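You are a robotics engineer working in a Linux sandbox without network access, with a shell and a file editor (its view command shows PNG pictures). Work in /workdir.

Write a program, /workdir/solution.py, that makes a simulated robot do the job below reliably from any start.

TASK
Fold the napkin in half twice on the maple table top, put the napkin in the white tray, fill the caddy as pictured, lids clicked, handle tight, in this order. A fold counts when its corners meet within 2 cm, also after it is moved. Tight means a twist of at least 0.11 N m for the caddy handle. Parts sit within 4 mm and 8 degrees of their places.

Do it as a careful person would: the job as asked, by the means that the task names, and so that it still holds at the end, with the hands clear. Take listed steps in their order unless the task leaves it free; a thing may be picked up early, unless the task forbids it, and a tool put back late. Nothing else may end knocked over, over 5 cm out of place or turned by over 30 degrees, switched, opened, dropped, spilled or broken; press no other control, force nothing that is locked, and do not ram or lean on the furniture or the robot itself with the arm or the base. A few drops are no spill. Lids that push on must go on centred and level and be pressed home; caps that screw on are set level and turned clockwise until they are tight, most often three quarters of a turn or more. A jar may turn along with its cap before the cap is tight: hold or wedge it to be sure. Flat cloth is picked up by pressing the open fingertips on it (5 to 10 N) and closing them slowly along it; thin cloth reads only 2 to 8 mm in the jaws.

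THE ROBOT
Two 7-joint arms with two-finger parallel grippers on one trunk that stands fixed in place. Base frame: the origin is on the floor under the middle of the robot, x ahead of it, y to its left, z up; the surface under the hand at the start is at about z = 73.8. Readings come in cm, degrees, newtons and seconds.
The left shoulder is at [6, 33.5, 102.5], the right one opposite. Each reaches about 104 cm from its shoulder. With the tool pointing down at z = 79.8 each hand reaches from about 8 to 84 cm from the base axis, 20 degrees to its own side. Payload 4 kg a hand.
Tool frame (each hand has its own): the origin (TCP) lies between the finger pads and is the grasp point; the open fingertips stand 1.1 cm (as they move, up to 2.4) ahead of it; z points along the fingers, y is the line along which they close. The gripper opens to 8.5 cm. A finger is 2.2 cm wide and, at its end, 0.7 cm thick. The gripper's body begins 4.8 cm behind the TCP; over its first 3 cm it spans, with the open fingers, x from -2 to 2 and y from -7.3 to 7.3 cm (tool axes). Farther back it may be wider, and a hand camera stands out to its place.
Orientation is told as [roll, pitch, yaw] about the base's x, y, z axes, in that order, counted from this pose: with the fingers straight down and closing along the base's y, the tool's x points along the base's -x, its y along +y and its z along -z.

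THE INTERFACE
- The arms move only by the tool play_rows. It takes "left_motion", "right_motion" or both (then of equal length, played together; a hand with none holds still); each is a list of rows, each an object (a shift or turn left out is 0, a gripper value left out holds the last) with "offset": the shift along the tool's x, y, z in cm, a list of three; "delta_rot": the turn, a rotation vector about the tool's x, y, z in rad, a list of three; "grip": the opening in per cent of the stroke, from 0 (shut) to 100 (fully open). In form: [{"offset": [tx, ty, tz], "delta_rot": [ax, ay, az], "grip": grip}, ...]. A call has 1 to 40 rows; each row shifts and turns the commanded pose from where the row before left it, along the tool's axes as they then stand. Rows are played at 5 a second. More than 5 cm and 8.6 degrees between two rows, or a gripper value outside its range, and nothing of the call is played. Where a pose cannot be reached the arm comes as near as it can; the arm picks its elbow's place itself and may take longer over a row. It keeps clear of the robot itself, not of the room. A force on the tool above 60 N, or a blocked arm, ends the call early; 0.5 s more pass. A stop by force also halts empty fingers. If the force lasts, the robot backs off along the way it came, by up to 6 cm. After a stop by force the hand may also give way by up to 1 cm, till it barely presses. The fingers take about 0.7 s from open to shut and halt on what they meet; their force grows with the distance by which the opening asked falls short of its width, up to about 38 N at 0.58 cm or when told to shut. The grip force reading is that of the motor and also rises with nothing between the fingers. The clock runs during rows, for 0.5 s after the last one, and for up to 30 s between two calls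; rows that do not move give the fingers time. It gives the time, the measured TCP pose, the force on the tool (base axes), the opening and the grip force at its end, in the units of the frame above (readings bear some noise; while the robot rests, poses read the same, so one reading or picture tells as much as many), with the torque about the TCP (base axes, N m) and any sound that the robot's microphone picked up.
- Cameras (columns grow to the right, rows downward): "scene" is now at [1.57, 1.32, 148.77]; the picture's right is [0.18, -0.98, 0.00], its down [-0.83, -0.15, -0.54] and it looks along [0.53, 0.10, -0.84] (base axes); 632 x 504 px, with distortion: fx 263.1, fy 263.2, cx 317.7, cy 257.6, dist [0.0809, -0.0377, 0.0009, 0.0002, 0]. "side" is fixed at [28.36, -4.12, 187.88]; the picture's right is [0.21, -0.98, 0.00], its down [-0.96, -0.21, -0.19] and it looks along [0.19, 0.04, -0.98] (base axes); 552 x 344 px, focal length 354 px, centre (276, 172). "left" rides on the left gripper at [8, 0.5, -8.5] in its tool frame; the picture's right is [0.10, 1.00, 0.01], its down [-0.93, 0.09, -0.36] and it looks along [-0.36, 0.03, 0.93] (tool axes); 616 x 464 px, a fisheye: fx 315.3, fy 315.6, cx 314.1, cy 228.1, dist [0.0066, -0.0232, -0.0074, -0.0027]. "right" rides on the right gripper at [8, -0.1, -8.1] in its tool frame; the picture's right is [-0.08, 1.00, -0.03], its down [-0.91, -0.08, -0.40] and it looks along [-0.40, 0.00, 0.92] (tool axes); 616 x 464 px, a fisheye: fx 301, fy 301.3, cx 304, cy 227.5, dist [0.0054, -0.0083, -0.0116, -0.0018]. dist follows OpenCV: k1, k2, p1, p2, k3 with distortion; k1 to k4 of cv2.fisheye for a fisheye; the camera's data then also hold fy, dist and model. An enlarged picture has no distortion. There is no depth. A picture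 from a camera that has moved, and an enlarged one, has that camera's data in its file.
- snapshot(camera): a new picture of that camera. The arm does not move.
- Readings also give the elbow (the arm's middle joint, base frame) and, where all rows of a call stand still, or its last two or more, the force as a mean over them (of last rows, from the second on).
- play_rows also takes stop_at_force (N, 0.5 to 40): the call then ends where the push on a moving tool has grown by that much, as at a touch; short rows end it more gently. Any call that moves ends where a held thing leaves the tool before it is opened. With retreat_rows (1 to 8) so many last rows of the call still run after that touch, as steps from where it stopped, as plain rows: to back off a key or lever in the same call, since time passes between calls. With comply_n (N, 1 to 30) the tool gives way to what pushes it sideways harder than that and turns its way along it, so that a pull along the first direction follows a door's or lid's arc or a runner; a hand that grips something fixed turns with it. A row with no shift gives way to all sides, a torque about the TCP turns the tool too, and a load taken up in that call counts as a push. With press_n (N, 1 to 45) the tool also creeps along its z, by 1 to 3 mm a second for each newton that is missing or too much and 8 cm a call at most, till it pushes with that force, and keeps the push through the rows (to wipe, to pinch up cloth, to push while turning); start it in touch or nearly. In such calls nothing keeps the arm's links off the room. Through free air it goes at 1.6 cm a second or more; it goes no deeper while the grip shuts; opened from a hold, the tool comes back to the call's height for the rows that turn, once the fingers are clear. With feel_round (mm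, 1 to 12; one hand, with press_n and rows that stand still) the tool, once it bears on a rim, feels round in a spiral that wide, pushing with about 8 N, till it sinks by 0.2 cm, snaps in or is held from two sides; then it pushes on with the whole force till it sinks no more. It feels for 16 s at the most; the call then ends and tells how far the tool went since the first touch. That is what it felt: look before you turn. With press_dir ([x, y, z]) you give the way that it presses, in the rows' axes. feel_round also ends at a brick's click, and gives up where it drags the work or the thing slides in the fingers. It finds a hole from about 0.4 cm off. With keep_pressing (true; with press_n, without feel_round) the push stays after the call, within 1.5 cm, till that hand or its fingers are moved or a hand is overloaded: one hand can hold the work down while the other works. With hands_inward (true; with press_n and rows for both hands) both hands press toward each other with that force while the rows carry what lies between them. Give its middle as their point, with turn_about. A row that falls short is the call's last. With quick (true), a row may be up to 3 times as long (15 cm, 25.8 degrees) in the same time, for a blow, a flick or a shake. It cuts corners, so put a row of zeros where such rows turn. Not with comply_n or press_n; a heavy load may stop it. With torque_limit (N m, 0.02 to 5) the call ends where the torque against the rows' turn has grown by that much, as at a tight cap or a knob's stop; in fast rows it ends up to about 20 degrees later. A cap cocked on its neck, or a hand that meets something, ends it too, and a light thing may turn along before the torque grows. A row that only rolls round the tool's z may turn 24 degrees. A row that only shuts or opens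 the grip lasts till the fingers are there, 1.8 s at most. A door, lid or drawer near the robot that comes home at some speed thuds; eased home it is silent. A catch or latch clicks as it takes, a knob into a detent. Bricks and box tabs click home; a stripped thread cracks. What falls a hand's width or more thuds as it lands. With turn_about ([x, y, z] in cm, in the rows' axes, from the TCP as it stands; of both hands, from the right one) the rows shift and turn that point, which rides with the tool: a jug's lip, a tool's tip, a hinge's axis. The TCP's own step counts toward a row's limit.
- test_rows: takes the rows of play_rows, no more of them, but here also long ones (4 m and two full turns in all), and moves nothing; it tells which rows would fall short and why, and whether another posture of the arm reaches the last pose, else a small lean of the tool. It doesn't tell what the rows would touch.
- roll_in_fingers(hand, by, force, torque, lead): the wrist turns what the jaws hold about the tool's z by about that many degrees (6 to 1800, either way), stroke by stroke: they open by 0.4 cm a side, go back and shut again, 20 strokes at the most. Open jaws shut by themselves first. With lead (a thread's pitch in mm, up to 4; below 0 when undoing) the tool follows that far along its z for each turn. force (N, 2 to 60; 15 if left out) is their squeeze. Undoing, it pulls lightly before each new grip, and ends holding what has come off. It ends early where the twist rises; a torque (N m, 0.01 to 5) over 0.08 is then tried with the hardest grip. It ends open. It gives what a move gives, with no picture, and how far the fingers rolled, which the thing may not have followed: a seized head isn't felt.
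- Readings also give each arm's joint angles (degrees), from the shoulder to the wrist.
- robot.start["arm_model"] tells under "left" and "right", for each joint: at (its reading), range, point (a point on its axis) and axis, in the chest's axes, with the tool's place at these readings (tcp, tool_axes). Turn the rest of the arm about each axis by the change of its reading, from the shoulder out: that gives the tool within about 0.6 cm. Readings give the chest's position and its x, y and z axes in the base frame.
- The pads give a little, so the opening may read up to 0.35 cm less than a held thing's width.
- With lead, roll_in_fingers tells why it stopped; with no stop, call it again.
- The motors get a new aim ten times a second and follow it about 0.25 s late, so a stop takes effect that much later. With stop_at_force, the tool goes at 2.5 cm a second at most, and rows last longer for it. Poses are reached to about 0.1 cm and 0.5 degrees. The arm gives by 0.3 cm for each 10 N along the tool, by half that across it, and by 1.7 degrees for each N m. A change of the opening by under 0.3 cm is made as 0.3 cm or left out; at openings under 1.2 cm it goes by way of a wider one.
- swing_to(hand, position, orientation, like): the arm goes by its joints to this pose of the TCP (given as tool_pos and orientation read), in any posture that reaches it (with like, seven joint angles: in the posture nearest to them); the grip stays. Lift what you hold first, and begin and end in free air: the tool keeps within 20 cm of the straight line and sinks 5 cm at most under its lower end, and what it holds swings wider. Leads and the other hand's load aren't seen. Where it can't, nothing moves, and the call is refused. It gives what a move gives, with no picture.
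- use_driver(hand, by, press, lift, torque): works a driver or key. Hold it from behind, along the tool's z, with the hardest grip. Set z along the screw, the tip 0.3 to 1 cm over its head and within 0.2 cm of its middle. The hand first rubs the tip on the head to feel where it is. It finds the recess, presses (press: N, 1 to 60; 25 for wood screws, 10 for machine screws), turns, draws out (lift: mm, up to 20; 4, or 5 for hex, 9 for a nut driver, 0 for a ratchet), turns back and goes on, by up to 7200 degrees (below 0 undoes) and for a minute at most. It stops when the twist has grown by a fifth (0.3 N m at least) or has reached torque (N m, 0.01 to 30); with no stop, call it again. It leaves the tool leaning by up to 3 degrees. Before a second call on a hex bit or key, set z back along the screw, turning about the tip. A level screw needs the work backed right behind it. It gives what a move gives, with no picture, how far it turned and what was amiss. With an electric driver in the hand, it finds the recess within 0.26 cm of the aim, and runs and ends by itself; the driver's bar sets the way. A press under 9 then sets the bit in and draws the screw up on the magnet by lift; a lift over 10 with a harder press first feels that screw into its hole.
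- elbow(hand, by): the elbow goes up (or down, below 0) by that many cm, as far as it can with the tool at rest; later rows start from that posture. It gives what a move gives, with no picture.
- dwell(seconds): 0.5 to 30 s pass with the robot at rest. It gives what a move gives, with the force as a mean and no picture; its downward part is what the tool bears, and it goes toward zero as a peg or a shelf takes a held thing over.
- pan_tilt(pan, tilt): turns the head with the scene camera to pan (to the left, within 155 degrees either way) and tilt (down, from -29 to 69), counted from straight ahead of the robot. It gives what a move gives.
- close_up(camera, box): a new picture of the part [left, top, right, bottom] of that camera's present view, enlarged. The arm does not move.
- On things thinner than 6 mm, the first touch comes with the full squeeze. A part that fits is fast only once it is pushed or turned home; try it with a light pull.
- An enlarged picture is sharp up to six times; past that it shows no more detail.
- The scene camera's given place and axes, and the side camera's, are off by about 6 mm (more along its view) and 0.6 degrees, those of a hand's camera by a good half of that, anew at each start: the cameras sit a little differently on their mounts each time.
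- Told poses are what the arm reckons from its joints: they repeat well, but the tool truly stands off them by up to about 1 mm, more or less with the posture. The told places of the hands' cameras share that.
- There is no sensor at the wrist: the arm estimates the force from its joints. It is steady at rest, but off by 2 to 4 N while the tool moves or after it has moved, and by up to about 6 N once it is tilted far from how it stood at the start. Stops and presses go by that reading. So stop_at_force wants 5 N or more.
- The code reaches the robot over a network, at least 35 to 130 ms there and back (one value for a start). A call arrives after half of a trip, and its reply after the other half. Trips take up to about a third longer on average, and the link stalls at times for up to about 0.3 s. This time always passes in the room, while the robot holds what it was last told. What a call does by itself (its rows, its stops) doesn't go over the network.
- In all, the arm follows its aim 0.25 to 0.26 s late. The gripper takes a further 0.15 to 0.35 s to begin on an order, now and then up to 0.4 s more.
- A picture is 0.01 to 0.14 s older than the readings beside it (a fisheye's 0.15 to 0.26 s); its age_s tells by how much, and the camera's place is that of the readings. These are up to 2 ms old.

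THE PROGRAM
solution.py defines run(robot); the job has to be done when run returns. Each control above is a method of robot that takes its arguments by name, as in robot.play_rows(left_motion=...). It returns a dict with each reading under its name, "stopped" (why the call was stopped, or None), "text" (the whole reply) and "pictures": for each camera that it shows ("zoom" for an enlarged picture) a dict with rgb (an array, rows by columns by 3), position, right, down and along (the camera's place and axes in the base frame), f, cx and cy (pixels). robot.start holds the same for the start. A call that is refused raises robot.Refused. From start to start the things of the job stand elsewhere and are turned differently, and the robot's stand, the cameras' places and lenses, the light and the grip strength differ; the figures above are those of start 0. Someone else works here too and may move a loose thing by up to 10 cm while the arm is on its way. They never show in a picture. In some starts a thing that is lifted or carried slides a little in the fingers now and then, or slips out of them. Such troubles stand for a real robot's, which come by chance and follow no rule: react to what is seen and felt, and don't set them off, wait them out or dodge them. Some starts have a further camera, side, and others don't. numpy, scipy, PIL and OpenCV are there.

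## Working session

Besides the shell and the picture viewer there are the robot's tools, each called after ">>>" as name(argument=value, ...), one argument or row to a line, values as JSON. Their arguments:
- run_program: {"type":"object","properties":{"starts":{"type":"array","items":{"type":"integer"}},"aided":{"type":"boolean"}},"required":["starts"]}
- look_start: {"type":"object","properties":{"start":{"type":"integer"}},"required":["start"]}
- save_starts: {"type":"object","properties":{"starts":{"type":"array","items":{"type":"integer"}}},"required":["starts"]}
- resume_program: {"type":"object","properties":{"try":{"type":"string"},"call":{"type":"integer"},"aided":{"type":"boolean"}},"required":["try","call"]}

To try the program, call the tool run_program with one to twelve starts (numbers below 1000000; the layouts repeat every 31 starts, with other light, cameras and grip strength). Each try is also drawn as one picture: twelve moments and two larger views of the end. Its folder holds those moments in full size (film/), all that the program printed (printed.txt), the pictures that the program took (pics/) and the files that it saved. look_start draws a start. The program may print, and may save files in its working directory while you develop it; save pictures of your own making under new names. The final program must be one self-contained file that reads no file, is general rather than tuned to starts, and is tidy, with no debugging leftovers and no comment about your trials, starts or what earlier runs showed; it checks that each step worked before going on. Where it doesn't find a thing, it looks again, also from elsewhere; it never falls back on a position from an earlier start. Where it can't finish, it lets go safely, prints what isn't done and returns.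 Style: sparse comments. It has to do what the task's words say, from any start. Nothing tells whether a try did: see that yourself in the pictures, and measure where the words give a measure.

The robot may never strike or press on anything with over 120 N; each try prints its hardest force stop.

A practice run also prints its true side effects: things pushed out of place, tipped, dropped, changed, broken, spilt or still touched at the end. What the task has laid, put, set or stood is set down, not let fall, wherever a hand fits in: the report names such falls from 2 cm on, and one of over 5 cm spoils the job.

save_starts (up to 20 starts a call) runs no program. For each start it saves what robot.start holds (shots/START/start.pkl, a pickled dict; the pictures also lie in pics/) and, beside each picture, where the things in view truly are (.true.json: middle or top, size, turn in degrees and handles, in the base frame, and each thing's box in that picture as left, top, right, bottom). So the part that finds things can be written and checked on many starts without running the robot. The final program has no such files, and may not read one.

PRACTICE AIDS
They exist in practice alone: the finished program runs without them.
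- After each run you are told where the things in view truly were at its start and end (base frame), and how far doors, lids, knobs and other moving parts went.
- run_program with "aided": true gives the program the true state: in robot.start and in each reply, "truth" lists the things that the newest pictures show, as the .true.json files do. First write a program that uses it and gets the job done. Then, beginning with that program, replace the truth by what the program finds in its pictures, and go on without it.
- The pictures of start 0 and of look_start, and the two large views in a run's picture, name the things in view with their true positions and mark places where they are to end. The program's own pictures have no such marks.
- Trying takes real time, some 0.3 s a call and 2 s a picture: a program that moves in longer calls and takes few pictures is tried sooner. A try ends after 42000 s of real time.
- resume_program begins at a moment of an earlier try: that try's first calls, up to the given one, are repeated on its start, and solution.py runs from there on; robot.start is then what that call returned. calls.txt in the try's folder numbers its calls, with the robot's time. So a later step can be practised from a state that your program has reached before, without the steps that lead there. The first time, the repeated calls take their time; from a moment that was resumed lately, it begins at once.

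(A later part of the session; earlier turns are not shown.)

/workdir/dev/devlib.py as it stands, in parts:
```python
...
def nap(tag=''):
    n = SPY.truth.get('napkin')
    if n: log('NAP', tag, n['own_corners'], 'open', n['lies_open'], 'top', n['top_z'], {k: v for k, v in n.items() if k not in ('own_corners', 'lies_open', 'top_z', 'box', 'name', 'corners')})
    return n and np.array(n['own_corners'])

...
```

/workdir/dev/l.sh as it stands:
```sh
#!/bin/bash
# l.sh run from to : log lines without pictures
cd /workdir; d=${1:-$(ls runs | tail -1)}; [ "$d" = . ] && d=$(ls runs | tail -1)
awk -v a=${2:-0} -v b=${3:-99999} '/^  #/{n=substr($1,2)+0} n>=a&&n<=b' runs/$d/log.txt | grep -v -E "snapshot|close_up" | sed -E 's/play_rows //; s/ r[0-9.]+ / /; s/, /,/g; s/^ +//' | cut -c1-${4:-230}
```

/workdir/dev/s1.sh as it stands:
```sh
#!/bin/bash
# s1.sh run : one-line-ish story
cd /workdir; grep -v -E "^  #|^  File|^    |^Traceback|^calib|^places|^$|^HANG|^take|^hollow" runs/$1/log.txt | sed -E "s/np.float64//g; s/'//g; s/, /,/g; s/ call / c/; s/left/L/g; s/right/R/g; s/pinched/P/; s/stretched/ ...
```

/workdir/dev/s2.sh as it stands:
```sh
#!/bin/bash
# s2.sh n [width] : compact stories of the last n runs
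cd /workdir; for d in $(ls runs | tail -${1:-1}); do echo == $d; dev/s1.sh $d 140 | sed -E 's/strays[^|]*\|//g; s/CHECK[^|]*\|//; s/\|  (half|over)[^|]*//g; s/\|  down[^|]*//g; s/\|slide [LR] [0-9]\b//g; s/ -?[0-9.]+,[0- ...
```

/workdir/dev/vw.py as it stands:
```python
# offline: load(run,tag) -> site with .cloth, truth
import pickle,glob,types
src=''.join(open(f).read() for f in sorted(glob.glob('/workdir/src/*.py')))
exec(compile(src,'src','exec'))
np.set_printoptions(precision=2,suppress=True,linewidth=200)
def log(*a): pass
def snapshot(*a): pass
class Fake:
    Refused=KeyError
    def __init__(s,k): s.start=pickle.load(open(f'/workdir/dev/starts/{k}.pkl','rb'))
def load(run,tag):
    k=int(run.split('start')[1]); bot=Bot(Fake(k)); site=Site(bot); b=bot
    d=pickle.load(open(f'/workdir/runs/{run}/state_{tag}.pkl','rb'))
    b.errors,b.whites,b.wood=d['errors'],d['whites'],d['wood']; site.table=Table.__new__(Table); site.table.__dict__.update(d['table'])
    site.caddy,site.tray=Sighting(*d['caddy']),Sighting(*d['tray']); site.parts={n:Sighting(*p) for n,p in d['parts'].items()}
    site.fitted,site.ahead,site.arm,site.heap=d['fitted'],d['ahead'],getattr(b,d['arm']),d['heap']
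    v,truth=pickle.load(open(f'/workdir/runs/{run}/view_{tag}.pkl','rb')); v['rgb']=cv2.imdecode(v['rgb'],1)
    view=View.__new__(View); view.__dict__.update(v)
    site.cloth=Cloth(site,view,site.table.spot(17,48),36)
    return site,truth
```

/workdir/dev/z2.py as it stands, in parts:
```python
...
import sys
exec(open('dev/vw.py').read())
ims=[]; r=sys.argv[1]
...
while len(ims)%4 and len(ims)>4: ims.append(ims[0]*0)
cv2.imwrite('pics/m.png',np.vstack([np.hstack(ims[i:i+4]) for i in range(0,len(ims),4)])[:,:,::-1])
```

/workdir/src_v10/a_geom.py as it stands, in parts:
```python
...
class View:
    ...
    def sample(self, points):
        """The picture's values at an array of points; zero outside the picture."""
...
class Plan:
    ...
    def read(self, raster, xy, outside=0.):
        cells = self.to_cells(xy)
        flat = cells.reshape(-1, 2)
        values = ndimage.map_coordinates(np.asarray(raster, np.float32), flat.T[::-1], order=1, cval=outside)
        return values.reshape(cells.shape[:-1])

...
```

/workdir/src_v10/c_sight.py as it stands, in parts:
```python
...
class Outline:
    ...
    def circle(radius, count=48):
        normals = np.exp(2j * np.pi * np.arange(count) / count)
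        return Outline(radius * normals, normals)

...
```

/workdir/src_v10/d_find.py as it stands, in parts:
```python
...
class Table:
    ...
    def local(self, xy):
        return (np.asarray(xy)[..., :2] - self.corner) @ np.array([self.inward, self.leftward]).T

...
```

>>> run_program(
  starts=[14,10,19,23,8,5],
  aided=true,
)

```text
start 14: the program ran to its end; ended at 863 s after 469 calls; force stops 0; side effects: none; picture: runs/115_start14/film.png
truly, at the start (base frame, cm): napkin middle [66.9, -11.5, 75.4], its own corners [[63.3, 0.6, 73.9], [60.5, -7.8, 73.6], [77.6, -22.3, 73.1], [62.7, -8.1, 75.9]], 23% lying open; maple table top top [85.1, 27.9, 73.1], turned -97.0 degrees; tray top [80.6, 12.8, 73.5], turned -103.0 degrees; sprinkle caddy middle [72.2, -33.7, 74.9], turned -34.0 degrees; pink sprinkle shaker middle [71.6, -48.4, 76.1], turned 104.0 degrees; blue sprinkle shaker middle [57.8, -39.7, 76.1], turned 136.0 degrees; yellow sprinkle shaker middle [60.1, -14.9, 76.1], turned -113.0 degrees; purple sprinkle shaker middle [77.6, -47.3, 76.1], turned -99.0 degrees; pink shaker lid middle [49.5, -18.4, 73.8], turned -92.0 degrees; blue shaker lid middle [46.3, -45.8, 73.8], turned -87.0 degrees; yellow shaker lid middle [53.9, -48.9, 73.8], turned -75.0 degrees; purple shaker lid middle [45.6, -33.1, 73.8], turned -54.0 degrees; caddy handle middle [62.3, -47.5, 74.5], turned -121.0 degrees; white tray middle [80.6, 12.8, 74.1], turned -103.0 degrees
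truly, at the end (base frame, cm): napkin middle [80.8, 11.8, 73.8], its own corners [[90.1, 17.0, 73.9], [90.4, 17.3, 73.9], [90.4, 17.5, 73.5], [90.0, 16.4, 74.0]], 26% lying open; maple table top top [85.1, 27.9, 73.1], turned -97.0 degrees; tray top [80.6, 12.8, 73.5], turned -103.0 degrees; sprinkle caddy middle [72.3, -33.7, 74.9], turned -34.0 degrees; pink sprinkle shaker middle [67.6, -34.6, 76.9], turned 124.0 degrees; blue sprinkle shaker middle [73.1, -38.4, 76.9], turned 66.0 degrees; yellow sprinkle shaker middle [71.4, -28.9, 76.9], turned 160.0 degrees; purple sprinkle shaker middle [77.0, -32.8, 76.9], turned -79.0 degrees; pink shaker lid middle [67.6, -34.6, 79.9], turned -42.0 degrees; blue shaker lid middle [73.1, -38.4, 79.9], turned -158.0 degrees; yellow shaker lid middle [71.4, -28.9, 79.9], turned -145.0 degrees; purple shaker lid middle [77.0, -32.8, 79.9], turned -55.0 degrees; caddy handle middle [72.3, -33.7, 80.1], turned 79.0 degrees; pink pack middle [66.0, 51.3, 74.1], turned -95.0 degrees; white pack middle [64.9, 42.5, 74.1], turned -100.0 degrees

start 10: the program ran to its end; ended at 818 s after 462 calls; force stops 0; side effects: none; picture: runs/115_start10/film.png
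truly, at the start (base frame, cm): napkin middle [68.8, -8.8, 75.2], its own corners [[61.9, 1.9, 75.1], [64.6, -6.7, 73.2], [78.7, -19.7, 73.2], [65.1, -6.8, 75.2]], 23% lying open; maple table top top [83.1, 25.6, 73.2], turned -96.0 degrees; tray top [60.8, 21.1, 73.6], turned -92.0 degrees; sprinkle caddy middle [69.2, -35.9, 75.0], turned -104.0 degrees; pink sprinkle shaker middle [61.4, -45.9, 76.2], turned -124.0 degrees; blue sprinkle shaker middle [56.6, -35.7, 76.2], turned 127.0 degrees; yellow sprinkle shaker middle [75.1, -51.6, 76.2], turned 141.0 degrees; purple sprinkle shaker middle [54.7, -18.9, 76.2], turned 3.0 degrees; pink shaker lid middle [59.6, -29.8, 73.9], turned -126.0 degrees; blue shaker lid middle [47.3, -36.3, 73.9], turned 156.0 degrees; yellow shaker lid middle [44.3, -48.3, 73.9], turned -97.0 degrees; purple shaker lid middle [56.1, -50.3, 73.9], turned 48.0 degrees; caddy handle middle [66.8, -53.4, 74.6], turned -138.0 degrees; white tray middle [60.8, 21.1, 74.2], turned -92.0 degrees
truly, at the end (base frame, cm): napkin middle [60.8, 20.5, 73.9], its own corners [[69.3, 26.2, 74.0], [69.2, 26.9, 73.9], [70.0, 26.8, 73.6], [69.2, 27.1, 73.6]], 26% lying open; maple table top top [83.1, 25.6, 73.2], turned -96.0 degrees; tray top [61.4, 21.3, 73.6], turned -90.0 degrees; sprinkle caddy middle [69.3, -35.8, 75.0], turned -104.0 degrees; pink sprinkle shaker middle [66.9, -31.6, 77.0], turned 166.0 degrees; blue sprinkle shaker middle [65.2, -38.2, 77.0], turned 145.0 degrees; yellow sprinkle shaker middle [73.5, -33.3, 77.0], turned -179.0 degrees; purple sprinkle shaker middle [71.8, -40.0, 77.0], turned -63.0 degrees; pink shaker lid middle [66.9, -31.6, 80.0], turned 137.0 degrees; blue shaker lid middle [65.2, -38.2, 80.0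], turned -173.0 degrees; yellow shaker lid middle [73.5, -33.3, 80.0], turned -48.0 degrees; purple shaker lid middle [71.8, -40.0, 80.0], turned -2.0 degrees; caddy handle middle [69.3, -35.8, 80.2], turned 84.0 degrees; white pack middle [58.4, 43.1, 74.2], turned -96.0 degrees; pink pack middle [63.8, 48.8, 74.2], turned -94.0 degrees
truly, parts that move: pink pretzel box left front ear turns from 90 (shut) to 0 (open) degrees: -0 at the start, -0 to -0 on the way, -0 at the end

start 19: the program ran to its end; ended at 227 s after 111 calls; force stops 0; side effects: ws napkin is still touched; picture: runs/115_start19/film.png
truly, at the start (base frame, cm): napkin middle [70.9, 3.8, 75.0], its own corners [[67.7, 14.3, 73.1], [67.5, 6.3, 73.1], [66.0, -1.9, 76.1], [66.6, 7.0, 73.1]], 22% lying open; maple table top top [84.7, 39.8, 73.1], turned -94.0 degrees; tray top [69.4, 33.7, 73.5], turned -78.0 degrees; sprinkle caddy middle [75.4, -19.9, 74.9], turned -97.0 degrees; pink sprinkle shaker middle [70.1, -40.0, 76.1], turned 92.0 degrees; blue sprinkle shaker middle [60.2, -25.9, 76.1], turned -126.0 degrees; yellow sprinkle shaker middle [82.4, -38.8, 76.1], turned -117.0 degrees; purple sprinkle shaker middle [66.1, -35.7, 76.1], turned -124.0 degrees; pink shaker lid middle [50.4, -16.9, 73.8], turned 169.0 degrees; blue shaker lid middle [56.4, -34.6, 73.8], turned 111.0 degrees; yellow shaker lid middle [75.4, -30.2, 73.8], turned 133.0 degrees; purple shaker lid middle [63.3, -0.3, 73.8], turned 169.0 degrees; caddy handle middle [62.9, -14.0, 74.5], turned -71.0 degrees; white tray middle [69.4, 33.7, 74.1], turned -78.0 degrees
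truly, at the end (base frame, cm): napkin middle [56.4, -1.2, 93.3], its own corners [[56.7, -0.2, 73.1], [55.9, 4.0, 84.9], [59.9, -0.5, 113.3], [57.3, -4.9, 87.6]], 12% lying open; maple table top top [84.7, 39.8, 73.1], turned -94.0 degrees; tray top [69.4, 33.7, 73.5], turned -78.0 degrees; sprinkle caddy middle [75.4, -19.9, 74.9], turned -97.0 degrees; pink sprinkle shaker middle [69.4, -40.9, 76.1], turned 90.0 degrees; blue sprinkle shaker middle [60.2, -25.9, 76.1], turned -126.0 degrees; yellow sprinkle shaker middle [82.4, -38.8, 76.1], turned -117.0 degrees; purple sprinkle shaker middle [66.1, -35.7, 76.1], turned -124.0 degrees; pink shaker lid middle [52.6, -28.0, 73.8], turned 155.0 degrees; blue shaker lid middle [56.4, -34.6, 73.8], turned 111.0 degrees; yellow shaker lid middle [75.4, -30.2, 73.8], turned 133.0 degrees; purple shaker lid middle [61.5, -31.4, 73.8], turned 157.0 degrees; caddy handle middle [74.3, -36.1, 74.4], turned 56.0 degrees; caddy leaflet middle [96.7, -10.2, 86.3], turned -93.0 degrees

start 23: the program ran to its end; ended at 667 s after 305 calls; force stops 0; side effects: none; picture: runs/115_start23/film.png
truly, at the start (base frame, cm): napkin middle [51.7, 3.1, 77.3], its own corners [[49.9, 15.8, 75.9], [48.2, 5.3, 74.9], [61.0, -6.8, 74.9], [48.2, 4.1, 77.0]], 22% lying open; maple table top top [62.0, 36.8, 74.8], turned -92.0 degrees; tray top [56.8, 26.5, 75.2], turned -103.0 degrees; sprinkle caddy middle [53.8, -25.2, 76.6], turned -103.0 degrees; pink sprinkle shaker middle [56.5, -41.6, 77.8], turned -30.0 degrees; blue sprinkle shaker middle [33.9, -20.4, 77.8], turned 78.0 degrees; yellow sprinkle shaker middle [32.9, -26.3, 77.8], turned -29.0 degrees; purple sprinkle shaker middle [28.8, -17.4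, 77.8], turned 56.0 degrees; pink shaker lid middle [49.4, -44.8, 75.5], turned 77.0 degrees; blue shaker lid middle [37.6, -39.7, 75.5], turned -112.0 degrees; yellow shaker lid middle [39.2, -23.4, 75.5], turned -30.0 degrees; purple shaker lid middle [44.1, -4.6, 75.5], turned 75.0 degrees; caddy handle middle [46.6, -33.9, 76.2], turned 124.0 degrees; white tray middle [56.8, 26.5, 75.8], turned -103.0 degrees; caddy leaflet middle [73.3, -17.3, 88.1], turned -94.0 degrees
truly, at the end (base frame, cm): napkin middle [43.8, 0.5, 75.1], its own corners [[51.6, 15.3, 76.0], [30.8, 17.6, 75.6], [27.9, -14.3, 74.9], [49.5, -15.3, 75.0]], 80% lying open; maple table top top [62.0, 36.8, 74.8], turned -92.0 degrees; tray top [56.8, 26.5, 75.2], turned -103.0 degrees; sprinkle caddy middle [53.7, -25.4, 76.6], turned -102.0 degrees; pink sprinkle shaker middle [56.5, -41.6, 77.8], turned -30.0 degrees; blue sprinkle shaker middle [43.7, -40.2, 77.8], turned -35.0 degrees; yellow sprinkle shaker middle [39.0, -33.1, 77.8], turned -42.0 degrees; purple sprinkle shaker middle [30.8, -39.8, 77.8], turned 13.0 degrees; pink shaker lid middle [49.4, -44.8, 75.5], turned 77.0 degrees; blue shaker lid middle [37.6, -39.7, 75.5], turned -112.0 degrees; yellow shaker lid middle [33.0, -33.8, 75.5], turned -62.0 degrees; purple shaker lid middle [53.8, -36.7, 75.5], turned 23.0 degrees; caddy handle middle [46.6, -33.9, 76.2], turned 124.0 degrees; pink pack middle [41.0, 58.5, 75.9], turned -90.0 degrees; white pack middle [39.5, 46.1, 75.9], turned -70.0 degrees; brown pack middle [53.5, 58.1, 75.9], turned -94.0 degrees

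start 8: the program ran to its end; ended at 919 s after 532 calls; force stops 3, the hardest at 62 N; side effects: none; picture: runs/115_start8/film.png
truly, at the start (base frame, cm): napkin middle [54.6, 7.7, 77.0], its own corners [[47.2, 18.5, 76.5], [49.5, 10.0, 75.0], [65.7, 3.3, 75.3], [50.2, 8.1, 75.3]], 23% lying open; maple table top top [63.7, 44.2, 75.0], turned -88.0 degrees; tray top [46.8, 33.1, 75.4], turned -117.0 degrees; sprinkle caddy middle [61.5, -16.3, 76.8], turned -91.0 degrees; pink sprinkle shaker middle [61.3, -26.6, 78.0], turned -22.0 degrees; blue sprinkle shaker middle [47.3, -5.0, 78.0], turned -82.0 degrees; yellow sprinkle shaker middle [71.0, -30.0, 78.0], turned 100.0 degrees; purple sprinkle shaker middle [48.6, -21.4, 78.0], turned -10.0 degrees; pink shaker lid middle [36.7, -8.8, 75.7], turned -121.0 degrees; blue shaker lid middle [49.1, -34.4, 75.7], turned -72.0 degrees; yellow shaker lid middle [41.0, -36.4, 75.7], turned -53.0 degrees; purple shaker lid middle [40.7, -19.4, 75.7], turned -165.0 degrees; caddy handle middle [41.0, -26.6, 76.4], turned 49.0 degrees; white tray middle [46.8, 33.1, 76.0], turned -117.0 degrees
truly, at the end (base frame, cm): napkin middle [46.8, 33.0, 75.6], its own corners [[42.3, 42.7, 75.8], [42.7, 42.7, 75.4], [42.5, 43.1, 75.5], [42.7, 43.0, 75.7]], 27% lying open; maple table top top [63.7, 44.2, 75.0], turned -88.0 degrees; tray top [46.8, 33.1, 75.4], turned -117.0 degrees; sprinkle caddy middle [60.9, -15.9, 76.8], turned -99.0 degrees; pink sprinkle shaker middle [58.2, -12.0, 78.8], turned -140.0 degrees; blue sprinkle shaker middle [57.1, -18.8, 78.8], turned -92.0 degrees; yellow sprinkle shaker middle [64.9, -13.1, 78.8], turned 100.0 degrees; purple sprinkle shaker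 middle [63.8, -19.9, 78.8], turned -80.0 degrees; pink shaker lid middle [58.2, -12.0, 81.8], turned 120.0 degrees; blue shaker lid middle [57.1, -18.8, 81.8], turned -32.0 degrees; yellow shaker lid middle [64.9, -13.1, 81.8], turned -22.0 degrees; purple shaker lid middle [63.8, -19.9, 81.8], turned 18.0 degrees; caddy handle middle [60.9, -15.9, 82.0], turned 85.0 degrees; pink pack middle [41.3, 64.5, 76.0], turned -86.0 degrees; white pack middle [42.2, 57.1, 76.0], turned -59.0 degrees; pink pretzel box left front ear middle [38.4, 78.4, 75.1], turned to -0.0 degrees (shut 90.0, open 0.0)
truly, parts that move: pink pretzel box left front ear turns from 90 (shut) to 0 (open) degrees: -0 at the start, -0 to -0 on the way, -0 at the end

start 5: the program ran to its end; ended at 595 s after 288 calls; force stops 0; side effects: none; picture: runs/115_start5/film.png
truly, at the start (base frame, cm): napkin middle [50.8, 9.5, 75.6], its own corners [[43.2, 17.7, 73.5], [47.5, 11.5, 73.6], [54.5, 6.5, 75.1], [47.1, 11.2, 73.5]], 20% lying open; maple table top top [56.5, 44.9, 73.4], turned -83.0 degrees; tray top [46.1, 32.6, 73.8], turned -79.0 degrees; sprinkle caddy middle [62.0, -17.8, 75.2], turned 108.0 degrees; pink sprinkle shaker middle [40.9, -37.2, 76.4], turned 108.0 degrees; blue sprinkle shaker middle [42.9, -29.1, 76.4], turned 47.0 degrees; yellow sprinkle shaker middle [40.1, 1.2, 76.4], turned -121.0 degrees; purple sprinkle shaker middle [50.1, -25.2, 76.4], turned 17.0 degrees; pink shaker lid middle [41.7, -5.7, 74.1], turned 75.0 degrees; blue shaker lid middle [39.0, -14.5, 74.1], turned 113.0 degrees; yellow shaker lid middle [48.1, -18.6, 74.1], turned -139.0 degrees; purple shaker lid middle [32.9, -15.1, 74.1], turned 52.0 degrees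; caddy handle middle [66.2, -31.6, 74.8], turned -30.0 degrees; white tray middle [46.1, 32.6, 74.4], turned -79.0 degrees; caddy leaflet middle [82.1, -10.6, 86.7], turned -92.0 degrees
truly, at the end (base frame, cm): napkin middle [35.8, 4.6, 73.8], its own corners [[28.3, 12.0, 73.8], [28.8, 12.6, 73.8], [28.2, 12.6, 73.5], [28.5, 12.0, 74.1]], 26% lying open; maple table top top [56.5, 44.9, 73.4], turned -83.0 degrees; tray top [46.1, 32.6, 73.8], turned -79.0 degrees; sprinkle caddy middle [62.0, -17.8, 75.2], turned 108.0 degrees; pink sprinkle shaker middle [40.9, -37.2, 76.4], turned 108.0 degrees; blue sprinkle shaker middle [42.9, -29.1, 76.4], turned 47.0 degrees; yellow sprinkle shaker middle [52.9, -32.7, 76.4], turned -125.0 degrees; purple sprinkle shaker middle [50.1, -25.2, 76.4], turned 17.0 degrees; pink shaker lid middle [47.0, -34.3, 74.1], turned 21.0 degrees; blue shaker lid middle [58.9, -33.0, 74.1], turned 99.0 degrees; yellow shaker lid middle [52.5, -20.7, 74.1], turned -173.0 degrees; purple shaker lid middle [68.2, -27.0, 74.1], turned 68.0 degrees; caddy handle middle [66.2, -31.6, 74.8], turned -30.0 degrees; white pack middle [27.0, 53.1, 74.5], turned -126.0 degrees; pink pack middle [32.4, 63.2, 74.5], turned -81.0 degrees; brown pack middle [44.8, 64.7, 74.5], turned -85.0 degrees
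```

```bash
cd /workdir && dev/s2.sh 6 2600
```

```text
== 115_start10
N0 0.23|place Turner L 58 45|place Tower L 52 129|lane 46.14573901324504|P 3 R,32.2,40.8,0.23|N1 0.34|N2 0.31|P 16 L,3.7,49.6,0.2|str 40.9/1.8|N3 0.31|P 3 R,11.2,44.1,0.59|str 30.1/0.9|N4 0.79|N5 0.79|N6 0.89|P 19 L,6.6,60.8,0.65,R,5.9,31.0,0.72|str 31.5/0.9|N7 0.83|lengths 26.08 26.25 span 31.5 side 16.82 -15.18|place Turner L 58 21|N8 0.76| opened -1.5,59.4,-3.1 -1.7,59.3,-3.4 -1.5,27.4,-3.3 -1.3,27.5,-3.1 g 4.0 4.0 c131|N9 0.5 near 0.5 0.5 0.2 0.2 spread 31.0|packet -3.9,58.5,2.8,27.1 32.12 17.05 545.69 0.83|N10 0.5 near 0.4 0.4 0.2 0.2 spread 31.3|packet -3.0,58.6,2.7,27.1 32.09 16.94 546.43 0.83| beneath -1.4,58.0,2.4 -1.6,58.3,3.0 2.8,27.6,0.1 2.9,27.9,-0.0 g 5.99 5.99 c152| taken -1.1,56.5,0.8: -1.3,58.4,2.0 -1.3,58.9,2.5 2.8,27.6,0.1 2.9,27.9,-0.0 g 0.2 5.99 c154|pull 0.1|N11 0.46 near 0.7 0.7 0.2 0.2 spread 31.4|arc 15 -14.0,30.0,-25.0,2.0|N12 0.26 near 0.8 1. 0.4 0.4 spread 1.0|packet 1.1,43.2,2.8,26.6 16.65 17.1 282.53 0.85|place Tower L 52 117|N13 0.27 near 0.9 1. 0.4 0.4 spread 1.2|packet -3.1,52.2,4.2,36.7 17.12 16.5 275.87 0.86|place Tower L 52 117|N14 0.27 near 1. 1. 0.5 0.5 spread 1.2|packet -3.5,52.0,3.9,36.6 17.14 16.49 275.51 0.86|place Tower L 52 117| beneath -0.8,52.0,3.4 -1.4,51.3,3.7 -1.2,52.3,3.6 -1.1,51.6,2.9 g 5.99 5.99 c198| taken -1.1,49.7,0.9: -0.5,52.8,2.7 -1.2,52.5,2.5 -1.1,53.1,2.8 -1.2,52.1,2.2 g 0.29 5.99 c200|track 110 0 -1.0,50.0,4.0,70.0,17.0,84.0 -60. -111.|N15 0.26 near 0.7 0.4 0.9 0.4 spread 1.0|packet 7.4,84.3,6.0,69.1 15.23 14.28 215.42 0.84|NAPKIN DONE 432.5|hole 0.29341587|twists 0. 0.02 0. 0.13 0.23 0.41 0.2|END caddy 0.1 0 H 0.00/7.0 S 0.08/3.8 0.08/3.8 0.08/3.8 0.11/3.8 L 0.08/6.8 0.08/6.8 0.08/6.8 0.11/6.8|
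== 115_start14
N0 0.23|place Turner L 62 43|place Tower L 46 158|lane 43.520257192094135|PRINT 39 the fingers met something on their way to the pink lid; trying again|P 1 R,29.8,34.9,0.64|N1 0.36|N2 0.31|N3 0.22|P 18 L,10.2,37.6,0.6|str 40.6/2.5|N4 0.34|P 18 L,10.4,46.4,0.2|str 30.4/2.9|N5 0.8|N6 0.8|N7 0.87|P 21 L,6.3,59.2,0.6,R,6.2,28.8,0.28|str 31.5/1.0|N8 0.83|lengths 25.79 26.51 span 31.5 side 16.59 -15.67|place Turner L 62 19|N9 0.76| opened -0.5,61.6,-4.1 -1.1,30.1,-4.4 -0.4,29.4,-4.5 -0.4,61.5,-4.6 g 4.0 4.0 c148|N10 0.51 near 0.3 0.7 0.7 0.3 spread 31.3|packet -4.2,61.0,1.8,29.5 32.09 16.54 534.53 0.82|N11 0.51 near 0.3 0.7 0.7 0.3 spread 31.5|packet -3.2,61.3,1.9,29.6 32.15 16.55 534.28 0.82| beneath -1.7,61.1,2.5 2.0,30.5,0.4 2.0,29.9,-0.0 -1.6,60.7,2.1 g 6.01 6.01 c169| taken -1.1,59.3,0.9: -1.8,61.4,2.2 2.0,30.5,0.4 2.0,29.9,-0.0 -1.7,60.8,1.8 g 0.2 6.01 c171|pull 0.7|N12 0.48 near 0.7 0.7 0.7 0.7 spread 31.7|arc 13 -25.0,30.0,-25.0,-3.0|N13 0.26 near 0.2 0.2 0.7 0.6 spread 1.5|packet 0.0,46.0,2.5,29.8 16.41 16.63 274.07 0.78|place Tower L 46 134|N14 0.27 near 0.2 0.2 0.9 0.9 spread 1.9|packet -3.8,45.2,3.6,30.5 16.39 16.9 277.58 0.78|place Tower L 46 134| beneath -1.4,45.1,3.3 -1.5,45.0,3.3 -1.9,45.0,2.8 -0.9,45.4,3.4 g 6.01 6.08 c206| taken -1.0,43.1,1.0: -1.2,45.8,2.6 -1.5,45.8,2.5 -2.1,45.3,2.3 -0.7,46.2,2.7 g 0.28 6.08 c208|track 126 0 -1.0,43.0,15.0,57.0,37.0,74.0 -104. -123.|N15 0.26 near 0.4 0.4 0.4 0.6 spread 1.3|packet 26.3,76.6,23.4,61.4 15.4 15.2 228.31 0.7 |NAPKIN DONE 464.2|hole 0.15229061|twists 0. -0.02 0.16 -0.09 0.21 0.19 0.2|END caddy 0.1 0 H 0.00/7.0 S 0.08/3.8 0.03/3.8 0.12/3.8 0.03/3.8 L 0.08/6.8 0.03/6.8 0.12/6.8 0.03/6.8|
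== 115_start19
N0 0.22|place Turner L 53 45|place Tower L 49 126|lane 44.98471776984414|parts 8 312|P 14 R,20.0,36.7,0.64|N1 0.26|N2 0.28|P 9 L,4.5,32.2,0.2|N3 0.37|N4 0.34|N5 0.38|P 46 L,3.7,56.1,0.52|carried L,17.8,25|PRINT 109 the arms cannot carry the napkin that way; looking again|carried L,17.8,24|NAPKIN FAILED the arms cannot carry the napkin that way|
== 115_start23
N0 0.22|place Turner L 72 51|place Tower L 30 196|lane 45.92669407811316|P 0 R,32.1,42.4,0.21|N1 0.34|N2 0.32|N3 0.27|P 2 L,6.9,46.4,0.63|str 40.8/1.5|N4 0.26|P 0 L,16.3,51.2,0.53|str 28.6/3.8|N5 0.54|N6 0.58|P 12 L,5.5,43.8,0.44|N7 0.46|N8 0.44|N9 0.37|N10 0.47|N11 0.45|N12 0.36|N13 0.43|P 3 R,7.8,48.4,0.48|N14 0.42|N15 0.42|N16 0.33|P 0 L,8.5,42.9,0.23|str 40.9/0.6|N17 0.39|P 0 R,13.4,42.5,0.48|str 30.2/1.6|N18 0.84|N19 0.86|N20 0.91|P 4 R,7.3,30.7,0.21|N21 0.43|N22 0.37|P 0 L,5.9,47.4,0.44|str 38.4/3.5|N23 0.43|P 0 L,11.1,50.7,0.21|str 30.3/2.5|N24 0.74|N25 0.74|N26 0.8|NAPKIN FAILED the napkin does not lie folded in the tray|
== 115_start5
N0 0.2|place Turner R 27 84|place Tower L 27 186|lane 42.771864073496886|P 1 R,24.5,40.1,0.48|N1 0.25|P 10 L,7.1,38.6,0.2|str 29.9/1.5|N2 0.34|P 1 R,16.6,30.8,0.39|str 31.6/2.8|N3 0.73|N4 0.74|N5 0.81|P 3 L,3.4,33.4,0.2|N6 0.32|N7 0.28|N8 0.25|P 7 R,7.2,50.5,0.48|str 36.1/4.4|N9 0.29|P 0 R,12.0,35.8,0.2|str 30.2/1.5|N10 0.78|N11 0.78|N12 0.81|P 10 L,9.9,59.9,0.45,R,6.2,30.0,0.56|str 31.3/0.7|N13 0.86|lengths 26.16 26.77 span 31.3 side 16.75 -15.49|place Turner R 23 31|N14 0.81| opened -1.5,23.1,-3.7 -1.0,55.0,-3.8 -0.2,55.2,-4.6 -1.2,22.8,-3.6 g 3.95 4.0 c217|N15 0.5 near 0.4 0.9 0.9 0.4 spread 31.6|packet 1.6,55.3,-3.7,23.7 32.01 16.33 526.41 0.9 |N16 0.51 near 0.5 0.9 0.9 0.5 spread 31.5|packet 2.1,55.3,-3.4,23.8 32.03 16.35 529.78 0.91|N17 0.51 near 0.4 0.9 0.9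 0.4 spread 31.7|packet 2.1,55.3,-2.7,23.5 32.15 16.31 531.45 0.91| beneath 0.2,23.5,2.9 2.8,54.9,0.5 2.0,55.0,0.1 -0.0,23.7,2.0 g 3.95 5.99 c246| taken -1.0,25.7,0.8: -0.1,24.1,2.6 2.8,54.9,0.5 2.0,55.0,0.1 -0.2,23.7,1.6 g 3.95 0.17 c248|PRINT 252 the fingers did not catch all of the overhanging corners; looking again|N18 0.51 near 0.8 0.9 0.9 0.8 spread 31.7|packet 2.1,55.2,-1.6,22.8 32.55 16.35 532.17 0.88|place Turner R 23 31|N19 0.51 near 0.7 0.9 0.9 0.7 spread 31.9|packet 2.2,55.4,-3.0,23.1 32.77 16.29 532.91 0.89| beneath -2.6,24.1,2.1 2.9,55.0,0.5 2.1,55.1,0.1 -2.4,23.8,1.6 g 3.95 5.99 c268| taken -1.2,25.3,0.9: -2.4,23.9,1.5 2.9,55.0,0.5 2.1,55.1,0.1 -2.3,23.8,1.4 g 3.95 0.2 c270|pull 0.6|N20 0.49 near 0.2 0.8 0.8 0.2 spread 31.3|arc 14 -36.0,-13.0,-24.0,15.0|N21 0.26 near 0.4 0.7 0.7 0.4 spread 0.9|packet 2.5,54.9,0.4,38.9 16.2 16.5 270.47 0.76|NAPKIN FAILED the napkin does not lie folded in the tray|
== 115_start8
N0 0.23|place Turner R 23 88|place Tower L 31 176|lane 43.22718018474978|PRINT 52 stopped in row 12 R hand: the force on the tool passed its limit at 62 N the readings are from after the stop; the commanded po|PRINT 56 stopped in row 4 R hand: the force on the tool passed its limit at 62 N the readings are from after the stop; the commanded pos|N1 0.23|PRINT 71 the fingers met something on their way to the wooden handle; trying again|P 1 L,33.4,39.6,0.2|N2 0.41|N3 0.33|P 10 R,3.4,52.8,0.2|str 40.9/1.0|N4 0.26|P 0 L,11.3,45.0,0.67|str 30.3/1.8|N5 0.82|N6 0.82|N7 0.88|P 3 L,6.2,58.6,0.73,R,6.1,28.4,0.59|str 31.2/0.9|N8 0.85|lengths 26.64 26.89 span 31.2 side 15.52 -16.43|place Turner R 23 40|N9 0.8| opened -0.4,22.9,-4.5 -1.3,54.6,-3.4 -1.7,54.4,-3.4 -1.5,22.5,-4.1 g 4.03 3.95 c181|N10 0.5 near 1. 0.3 0.3 1. spread 31.4|packet 1.8,54.3,-3.6,22.8 32. 16.28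 523.98 0.91|N11 0.51 near 0.6 0.2 0.2 0.6 spread 31.4|packet 2.1,54.2,-3.4,22.5 32.14 16.35 528.68 0.91|N12 0.51 near 0.6 0.3 0.3 0.6 spread 31.8|packet 2.1,54.1,-3.0,22.3 32.22 16.39 530.89 0.9 | beneath -1.8,22.9,2.0 2.0,53.9,-0.0 2.1,53.6,0.1 -2.0,22.7,2.2 g 5.99 6.08 c210| taken -1.1,24.4,0.9: -1.9,22.8,1.5 2.0,53.9,-0.0 2.1,53.6,0.1 -1.8,22.3,1.7 g 5.99 0.2 c212|pull 0.6|N13 0.48 near 0.6 0.2 0.2 0.6 spread 31.5|arc 13 -32.0,-11.0,-23.0,18.0|N14 0.26 near 0.3 0.2 0.2 0.3 spread 0.8|packet 2.2,53.8,1.0,37.5 16.37 16.39 268.38 0.87|place Tower L 31 145|N15 0.26 near 0.3 0.8 0.7 0.3 spread 1.4|packet -3.6,31.2,3.2,16.4 16.32 16.45 268.99 0.88|place Tower L 31 145| beneath -2.4,28.9,2.3 -2.1,29.4,1.9 -2.4,29.2,2.4 -2.3,29.3,2.5 g 5.99 4.48 c246| taken -1.0,28.9,1.1: -2.4,29.4,2.4 -2.1,29.5,2.1 -2.5,29.6,2.5 -2.3,29.7,2.6 g 0.31 4.48 c248|track 115 0 -1.0,29.0,16.0,52.0,14.0,80.0 -90. -53.|N16 0.27 near 0.5 0.4 0.3 0.3 spread 0.6|packet 13.4,83.7,7.5,69.3 15.62 15.54 236.74 0.9 |NAPKIN DONE 517.1|hole 0.2774583|twists 0. 0.11 0.09 0.15 0.2 0.21 0.18|twists 0. 0.11 0.09 0.15 0.2 0.21 0.25 0.16|twists 0. 0.11 0.09 0.15 0.2 0.21 0.25 0.26 0.1|twists 0. 0.11 0.09 0.15 0.2 0.21 0.25 0.26 0.23 0.31|END caddy 0.7 -8 H 0.00/7.0 S 0.11/3.8 0.13/3.8 0.12/3.8 0.13/3.8 L 0.11/6.8 0.13/6.8 0.12/6.8 0.13/6.8|
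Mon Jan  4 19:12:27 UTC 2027
```

```bash
cd /workdir && cp -r src src_v11; dev/l.sh 115_start19 100 111 240; echo; dev/l.sh 115_start8 38 74 250; dev/l.sh 115_start14 33 40 240
```

```text
#100 {'stop_at_force': 6} t199.8 R [61.47,-31.36,75.57] [0.3,0.4,-83.6] F[-0.3,1.7,2.2] g3.88 j[-17,58,-35,82,37,52,68] stopped in row 7 (right hand): the force on the tool changed by as much as was asked; the commanded pose now lies on the
#101  t200.9 R [61.48,-31.36,75.57] [0.3,0.4,-83.6] F[-0.1,1.8,2.0] g5.0 j[-17,58,-35,82,37,52,68] 
#102  t202.1 R [61.51,-31.45,81.6] [0.3,0.4,-83.6] F[-1.4,1.3,-0.7] g5.0 j[-18,52,-38,80,34,59,70] 
take -46 (4.7,14,True) proper
#103  t206.2 L [51.21,15.45,84.4] [-0.2,-45.0,-52.0] F[-0.7,3.6,1.3] g4.68 j[-41,58,-64,130,-40,-19,-79] 
#104  t207.4 L [51.28,15.42,81.28] [-0.1,-45.0,-52.0] F[-0.9,3.0,1.7] g4.68 j[-41,64,-63,130,-36,-24,-79] 
#105  t208.8 L [51.24,15.41,75.94] [-0.2,-45.1,-52.0] F[0.2,4.3,1.1] g4.68 j[-40,75,-60,129,-28,-30,-78] 
#106 {'press_n': 14} t213.9 L [53.54,15.66,75.55] [0.1,-45.6,-52.5] F[-4.8,-0.1,15.5] g0.52 j[-40,74,-59,125,-28,-25,-76] 
pinched 46 [('left',[3.7,56.1],0.52)]
#107  t215.3 L [53.72,16.01,78.06] [0.6,-45.0,-52.5] F[-0.4,1.8,-0.4] g0.16 j[-40,69,-60,126,-32,-23,-77] 
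#108  t224.2 L [58.09,1.55,115.75] [37.9,4.4,146.1] F[-1.2,2.2,-0.7] g0.2 j[11,57,-47,9,0,117,-2] 
#109  t225.0 L [57.95,1.54,115.73] [37.5,4.8,145.6] F[-1.6,1.5,-0.1] g0.2 j[10,57,-47,10,1,116,-2] 
carried [('left',17.8,25)]
PRINT 109 the arms cannot carry the napkin that way; looking again
#110  t225.8 L [57.88,1.51,115.72] [37.5,4.7,145.1] F[-1.0,1.6,-0.8] g0.2 j[11,57,-47,9,1,117,-1] 
#111  t226.7 L [57.82,1.57,115.66] [37.5,4.8,144.4] F[-0.2,0.5,-0.7] g0.2 j[11,58,-47,7,1,118,-1] 
carried [('left',17.8,24)]
NAPKIN FAILED the arms cannot carry the napkin that way

#38 {'stop_at_force': 8} t72.4 R [36.68,-8.88,77.46] [0.1,-0.1,-140.0] F[0.8,0.3,1.6] g5.21 j[12,43,-38,116,46,37,-41] 
#39  t74.3 R [36.68,-8.84,77.48] [0.1,-0.1,-140.0] F[1.0,0.6,1.8] g3.89 j[12,43,-38,116,46,37,-41] 
#41  t78.7 R [64.43,-32.58,79.35] [0.0,-0.2,161.4] F[-0.5,0.0,1.3] g3.89 j[-14,56,-29,73,28,58,-38] 
#42  t79.7 R [64.45,-32.58,78.98] [0.0,-0.2,161.4] F[0.1,-0.3,1.1] g3.89 j[-14,56,-29,73,28,58,-38] 
#43 {'stop_at_force': 6} t81.8 R [64.41,-32.58,77.48] [0.0,-0.2,161.4] F[-0.2,0.1,2.0] g3.89 j[-14,57,-28,74,29,56,-38] stopped in row 7 (right hand): the force on the tool changed by as much as was asked; the commanded pose now lies on the row's lin
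#44  t82.9 R [64.41,-32.58,77.48] [0.0,-0.2,161.9] F[-0.7,0.0,1.7] g5.04 j[-14,57,-28,74,29,56,-38] 
#45  t84.1 R [64.43,-32.57,83.45] [0.0,-0.1,161.9] F[0.0,-0.6,0.8] g5.04 j[-14,52,-30,72,26,63,-36] 
strays {'wooden handle': 16,'purple lid': 2}
#46  t87.4 R [40.66,-19.35,84.43] [0.1,-0.2,139.7] F[1.0,0.0,1.3] g5.04 j[2,28,-26,116,19,39,-80] 
#48  t88.3 R [40.65,-19.4,81.92] [0.1,-0.2,140.2] F[-0.3,-0.6,0.1] g5.04 j[4,32,-24,118,22,35,-82] 
#49 {'stop_at_force': 8} t91.0 R [40.65,-19.4,77.44] [0.0,0.3,140.1] F[0.0,-0.8,0.4] g5.04 j[8,37,-19,120,26,27,-86] 
#50  t92.9 R [40.66,-19.4,77.46] [0.0,0.3,139.7] F[0.3,-0.2,0.5] g3.89 j[8,37,-18,120,26,27,-86] 
#52  t95.9 R [52.85,-27.56,82.93] [-5.4,2.9,121.4] F[0.9,-1.6,6.3] g3.89 j[-6,35,-18,105,19,36,-82] stopped in row 12 (right hand): the force on the tool passed its limit at 62 N (the readings are from after the stop); the commanded pose is now the m
PRINT 52 stopped in row 12 (right hand): the force on the tool passed its limit at 62 N (the readings are from after the stop); the commanded pose is now the measured one; trying again
#53 dwell {'seconds': 1.0} t97.5  
#54  t98.7 R [53.05,-27.62,82.98] [-5.1,2.5,121.4] F[0.9,-1.3,4.2] g3.89 j[-6,36,-18,104,18,37,-81] stopped in row 4 (right hand): the force on the tool passed its limit at 61 N (the readings are from after the stop); the commanded pose is now the me
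#55 dwell {'seconds': 1.0} t100.2  
#56  t101.5 R [53.06,-27.58,82.97] [-4.9,2.6,121.3] F[1.6,-0.3,6.9] g3.89 j[-5,36,-17,104,17,37,-81] stopped in row 4 (right hand): the force on the tool passed its limit at 62 N (the readings are from after the stop); the commanded pose is now the m
PRINT 56 stopped in row 4 (right hand): the force on the tool passed its limit at 62 N (the readings are from after the stop); the commanded pose is now the measured one; looking again
#57  t104.6 R [35.28,-52.14,106.98] [0.3,-0.2,146.6] F[0.8,-0.6,0.8] g3.89 j[-51,7,-21,95,3,78,-3] 
NAP 1 call 66 0.23
strays {'wooden handle': 16}
#67  t114.5 R [40.93,-26.61,84.76] [0.2,0.1,-130.7] F[0.0,-0.2,1.7] g3.89 j[-18,29,-38,119,28,40,11] 
#69  t115.8 R [41.23,-26.38,82.03] [-0.1,-0.3,-131.3] F[1.1,-0.5,1.6] g3.89 j[-15,33,-35,120,31,37,7] 
#70 {'stop_at_force': 8} t117.7 R [41.22,-26.39,79.52] [-0.1,-0.2,-131.2] F[1.0,-0.8,2.4] g3.89 j[-12,36,-31,121,34,32,4] stopped in row 7 (right hand): the force on the tool changed by as much as was asked; the commanded pose now lies on the row's l
#71  t118.7 R [41.12,-26.53,85.6] [-0.3,0.2,-131.2] F[1.1,-0.4,0.7] g3.89 j[-19,29,-39,118,26,42,12] 
PRINT 71 the fingers met something on their way to the wooden handle; trying again
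#72 dwell {'seconds': 1.0} t120.2  
#73  t122.2 R [37.98,-19.27,79.42] [-0.1,0.1,-168.2] F[-0.2,-1.4,0.0] g3.89 j[8,32,-20,124,24,27,-35] 
#74  t123.1 R [37.99,-19.26,79.0] [-0.1,0.1,-168.7] F[-0.2,-0.3,1.3] g3.89 j[9,33,-19,124,24,26,-35] 
#33  t67.9 R [50.3,-39.31,78.4] [-0.6,-0.3,-176.9] F[-0.3,-0.1,2.9] g4.76 j[-8,39,1,105,-2,36,14] 
#34  t69.1 R [50.27,-39.26,84.49] [-0.5,-0.2,-176.9] F[-0.6,0.4,1.2] g4.76 j[-8,33,1,103,-2,45,13] 
strays {'pink lid': 0}
#35  t71.3 R [49.47,-18.32,82.39] [-0.1,-0.2,-160.1] F[-0.4,-1.9,1.8] g5.24 j[17,36,-2,101,2,43,0] 
#37  t72.3 R [49.6,-18.36,80.03] [0.1,0.0,-159.7] F[1.2,-0.1,2.3] g5.24 j[17,39,-2,102,2,39,0] 
#38 {'stop_at_force': 8} t75.0 R [49.59,-18.25,76.48] [0.3,0.1,-159.7] F[0.2,0.7,2.0] g5.24 j[18,42,-2,104,3,34,-1] stopped in row 11 (right hand): the force on the tool changed by as much as was asked; the commanded pose now lies on the ro
#39  t76.0 R [49.53,-18.3,82.46] [0.2,0.2,-159.8] F[0.2,0.0,0.8] g5.24 j[17,36,-2,102,2,42,0] 
PRINT 39 the fingers met something on their way to the pink lid; trying again
#40 dwell {'seconds': 1.0} t77.5  
```

```bash
cd /workdir && cat > dev/g.py <<'EOF'
# g.py run:tag,tag.. ... : grid of table-aligned snapshots
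import sys,cv2,numpy as np,os
exec(open('dev/vw.py').read())
ims=[]
for a in sys.argv[1:]:
    run,tags=a.split(':')
    for t in tags.split(','):
        site,tr=load(run,int(t)); tb,c=site.table,site.cloth; k=0.19
        S,Tt=np.meshgrid(np.arange(42,-4,-k),np.arange(76,16,-k),indexing='ij')
        xy=tb.corner+S[...,None]*tb.inward+Tt[...,None]*tb.leftward
        im=c.view.sample(np.dstack([xy,np.full(S.shape,tb.z+.2)])).copy()
        m=c.read(c.mask,xy)>0.5; im[m&~ndimage.binary_erosion(m)]=(0,255,0)
        px=lambda p:tuple(int(v) for v in ((np.array([42,76])-tb.local(p))/k)[::-1])
        for q in c.corners: cv2.circle(im,px(q.xy),7,(255,0,0),1)
        for i,p in enumerate(tr['own_corners'] if tr else []): cv2.putText(im,str(i),px(np.array(p)),0,0.45,(255,255,0),1)
        cv2.putText(im,f'{run[9:]}/{t}',(2,12),0,0.45,(255,255,255),1); ims.append(im)
while len(ims)%5 and len(ims)>5: ims.append(ims[0]*0)
cv2.imwrite('pics/m.png',np.vstack([np.hstack(ims[i:i+5]) for i in range(0,len(ims),5)])[:,:,::-1])
EOF
python3 dev/g.py 115_start23:4,5,6,8,10,12,13,15,19,20,25,26 115_start5:4,5,12 115_start19:0,2,3,4,5
```

```text
(no output)
```

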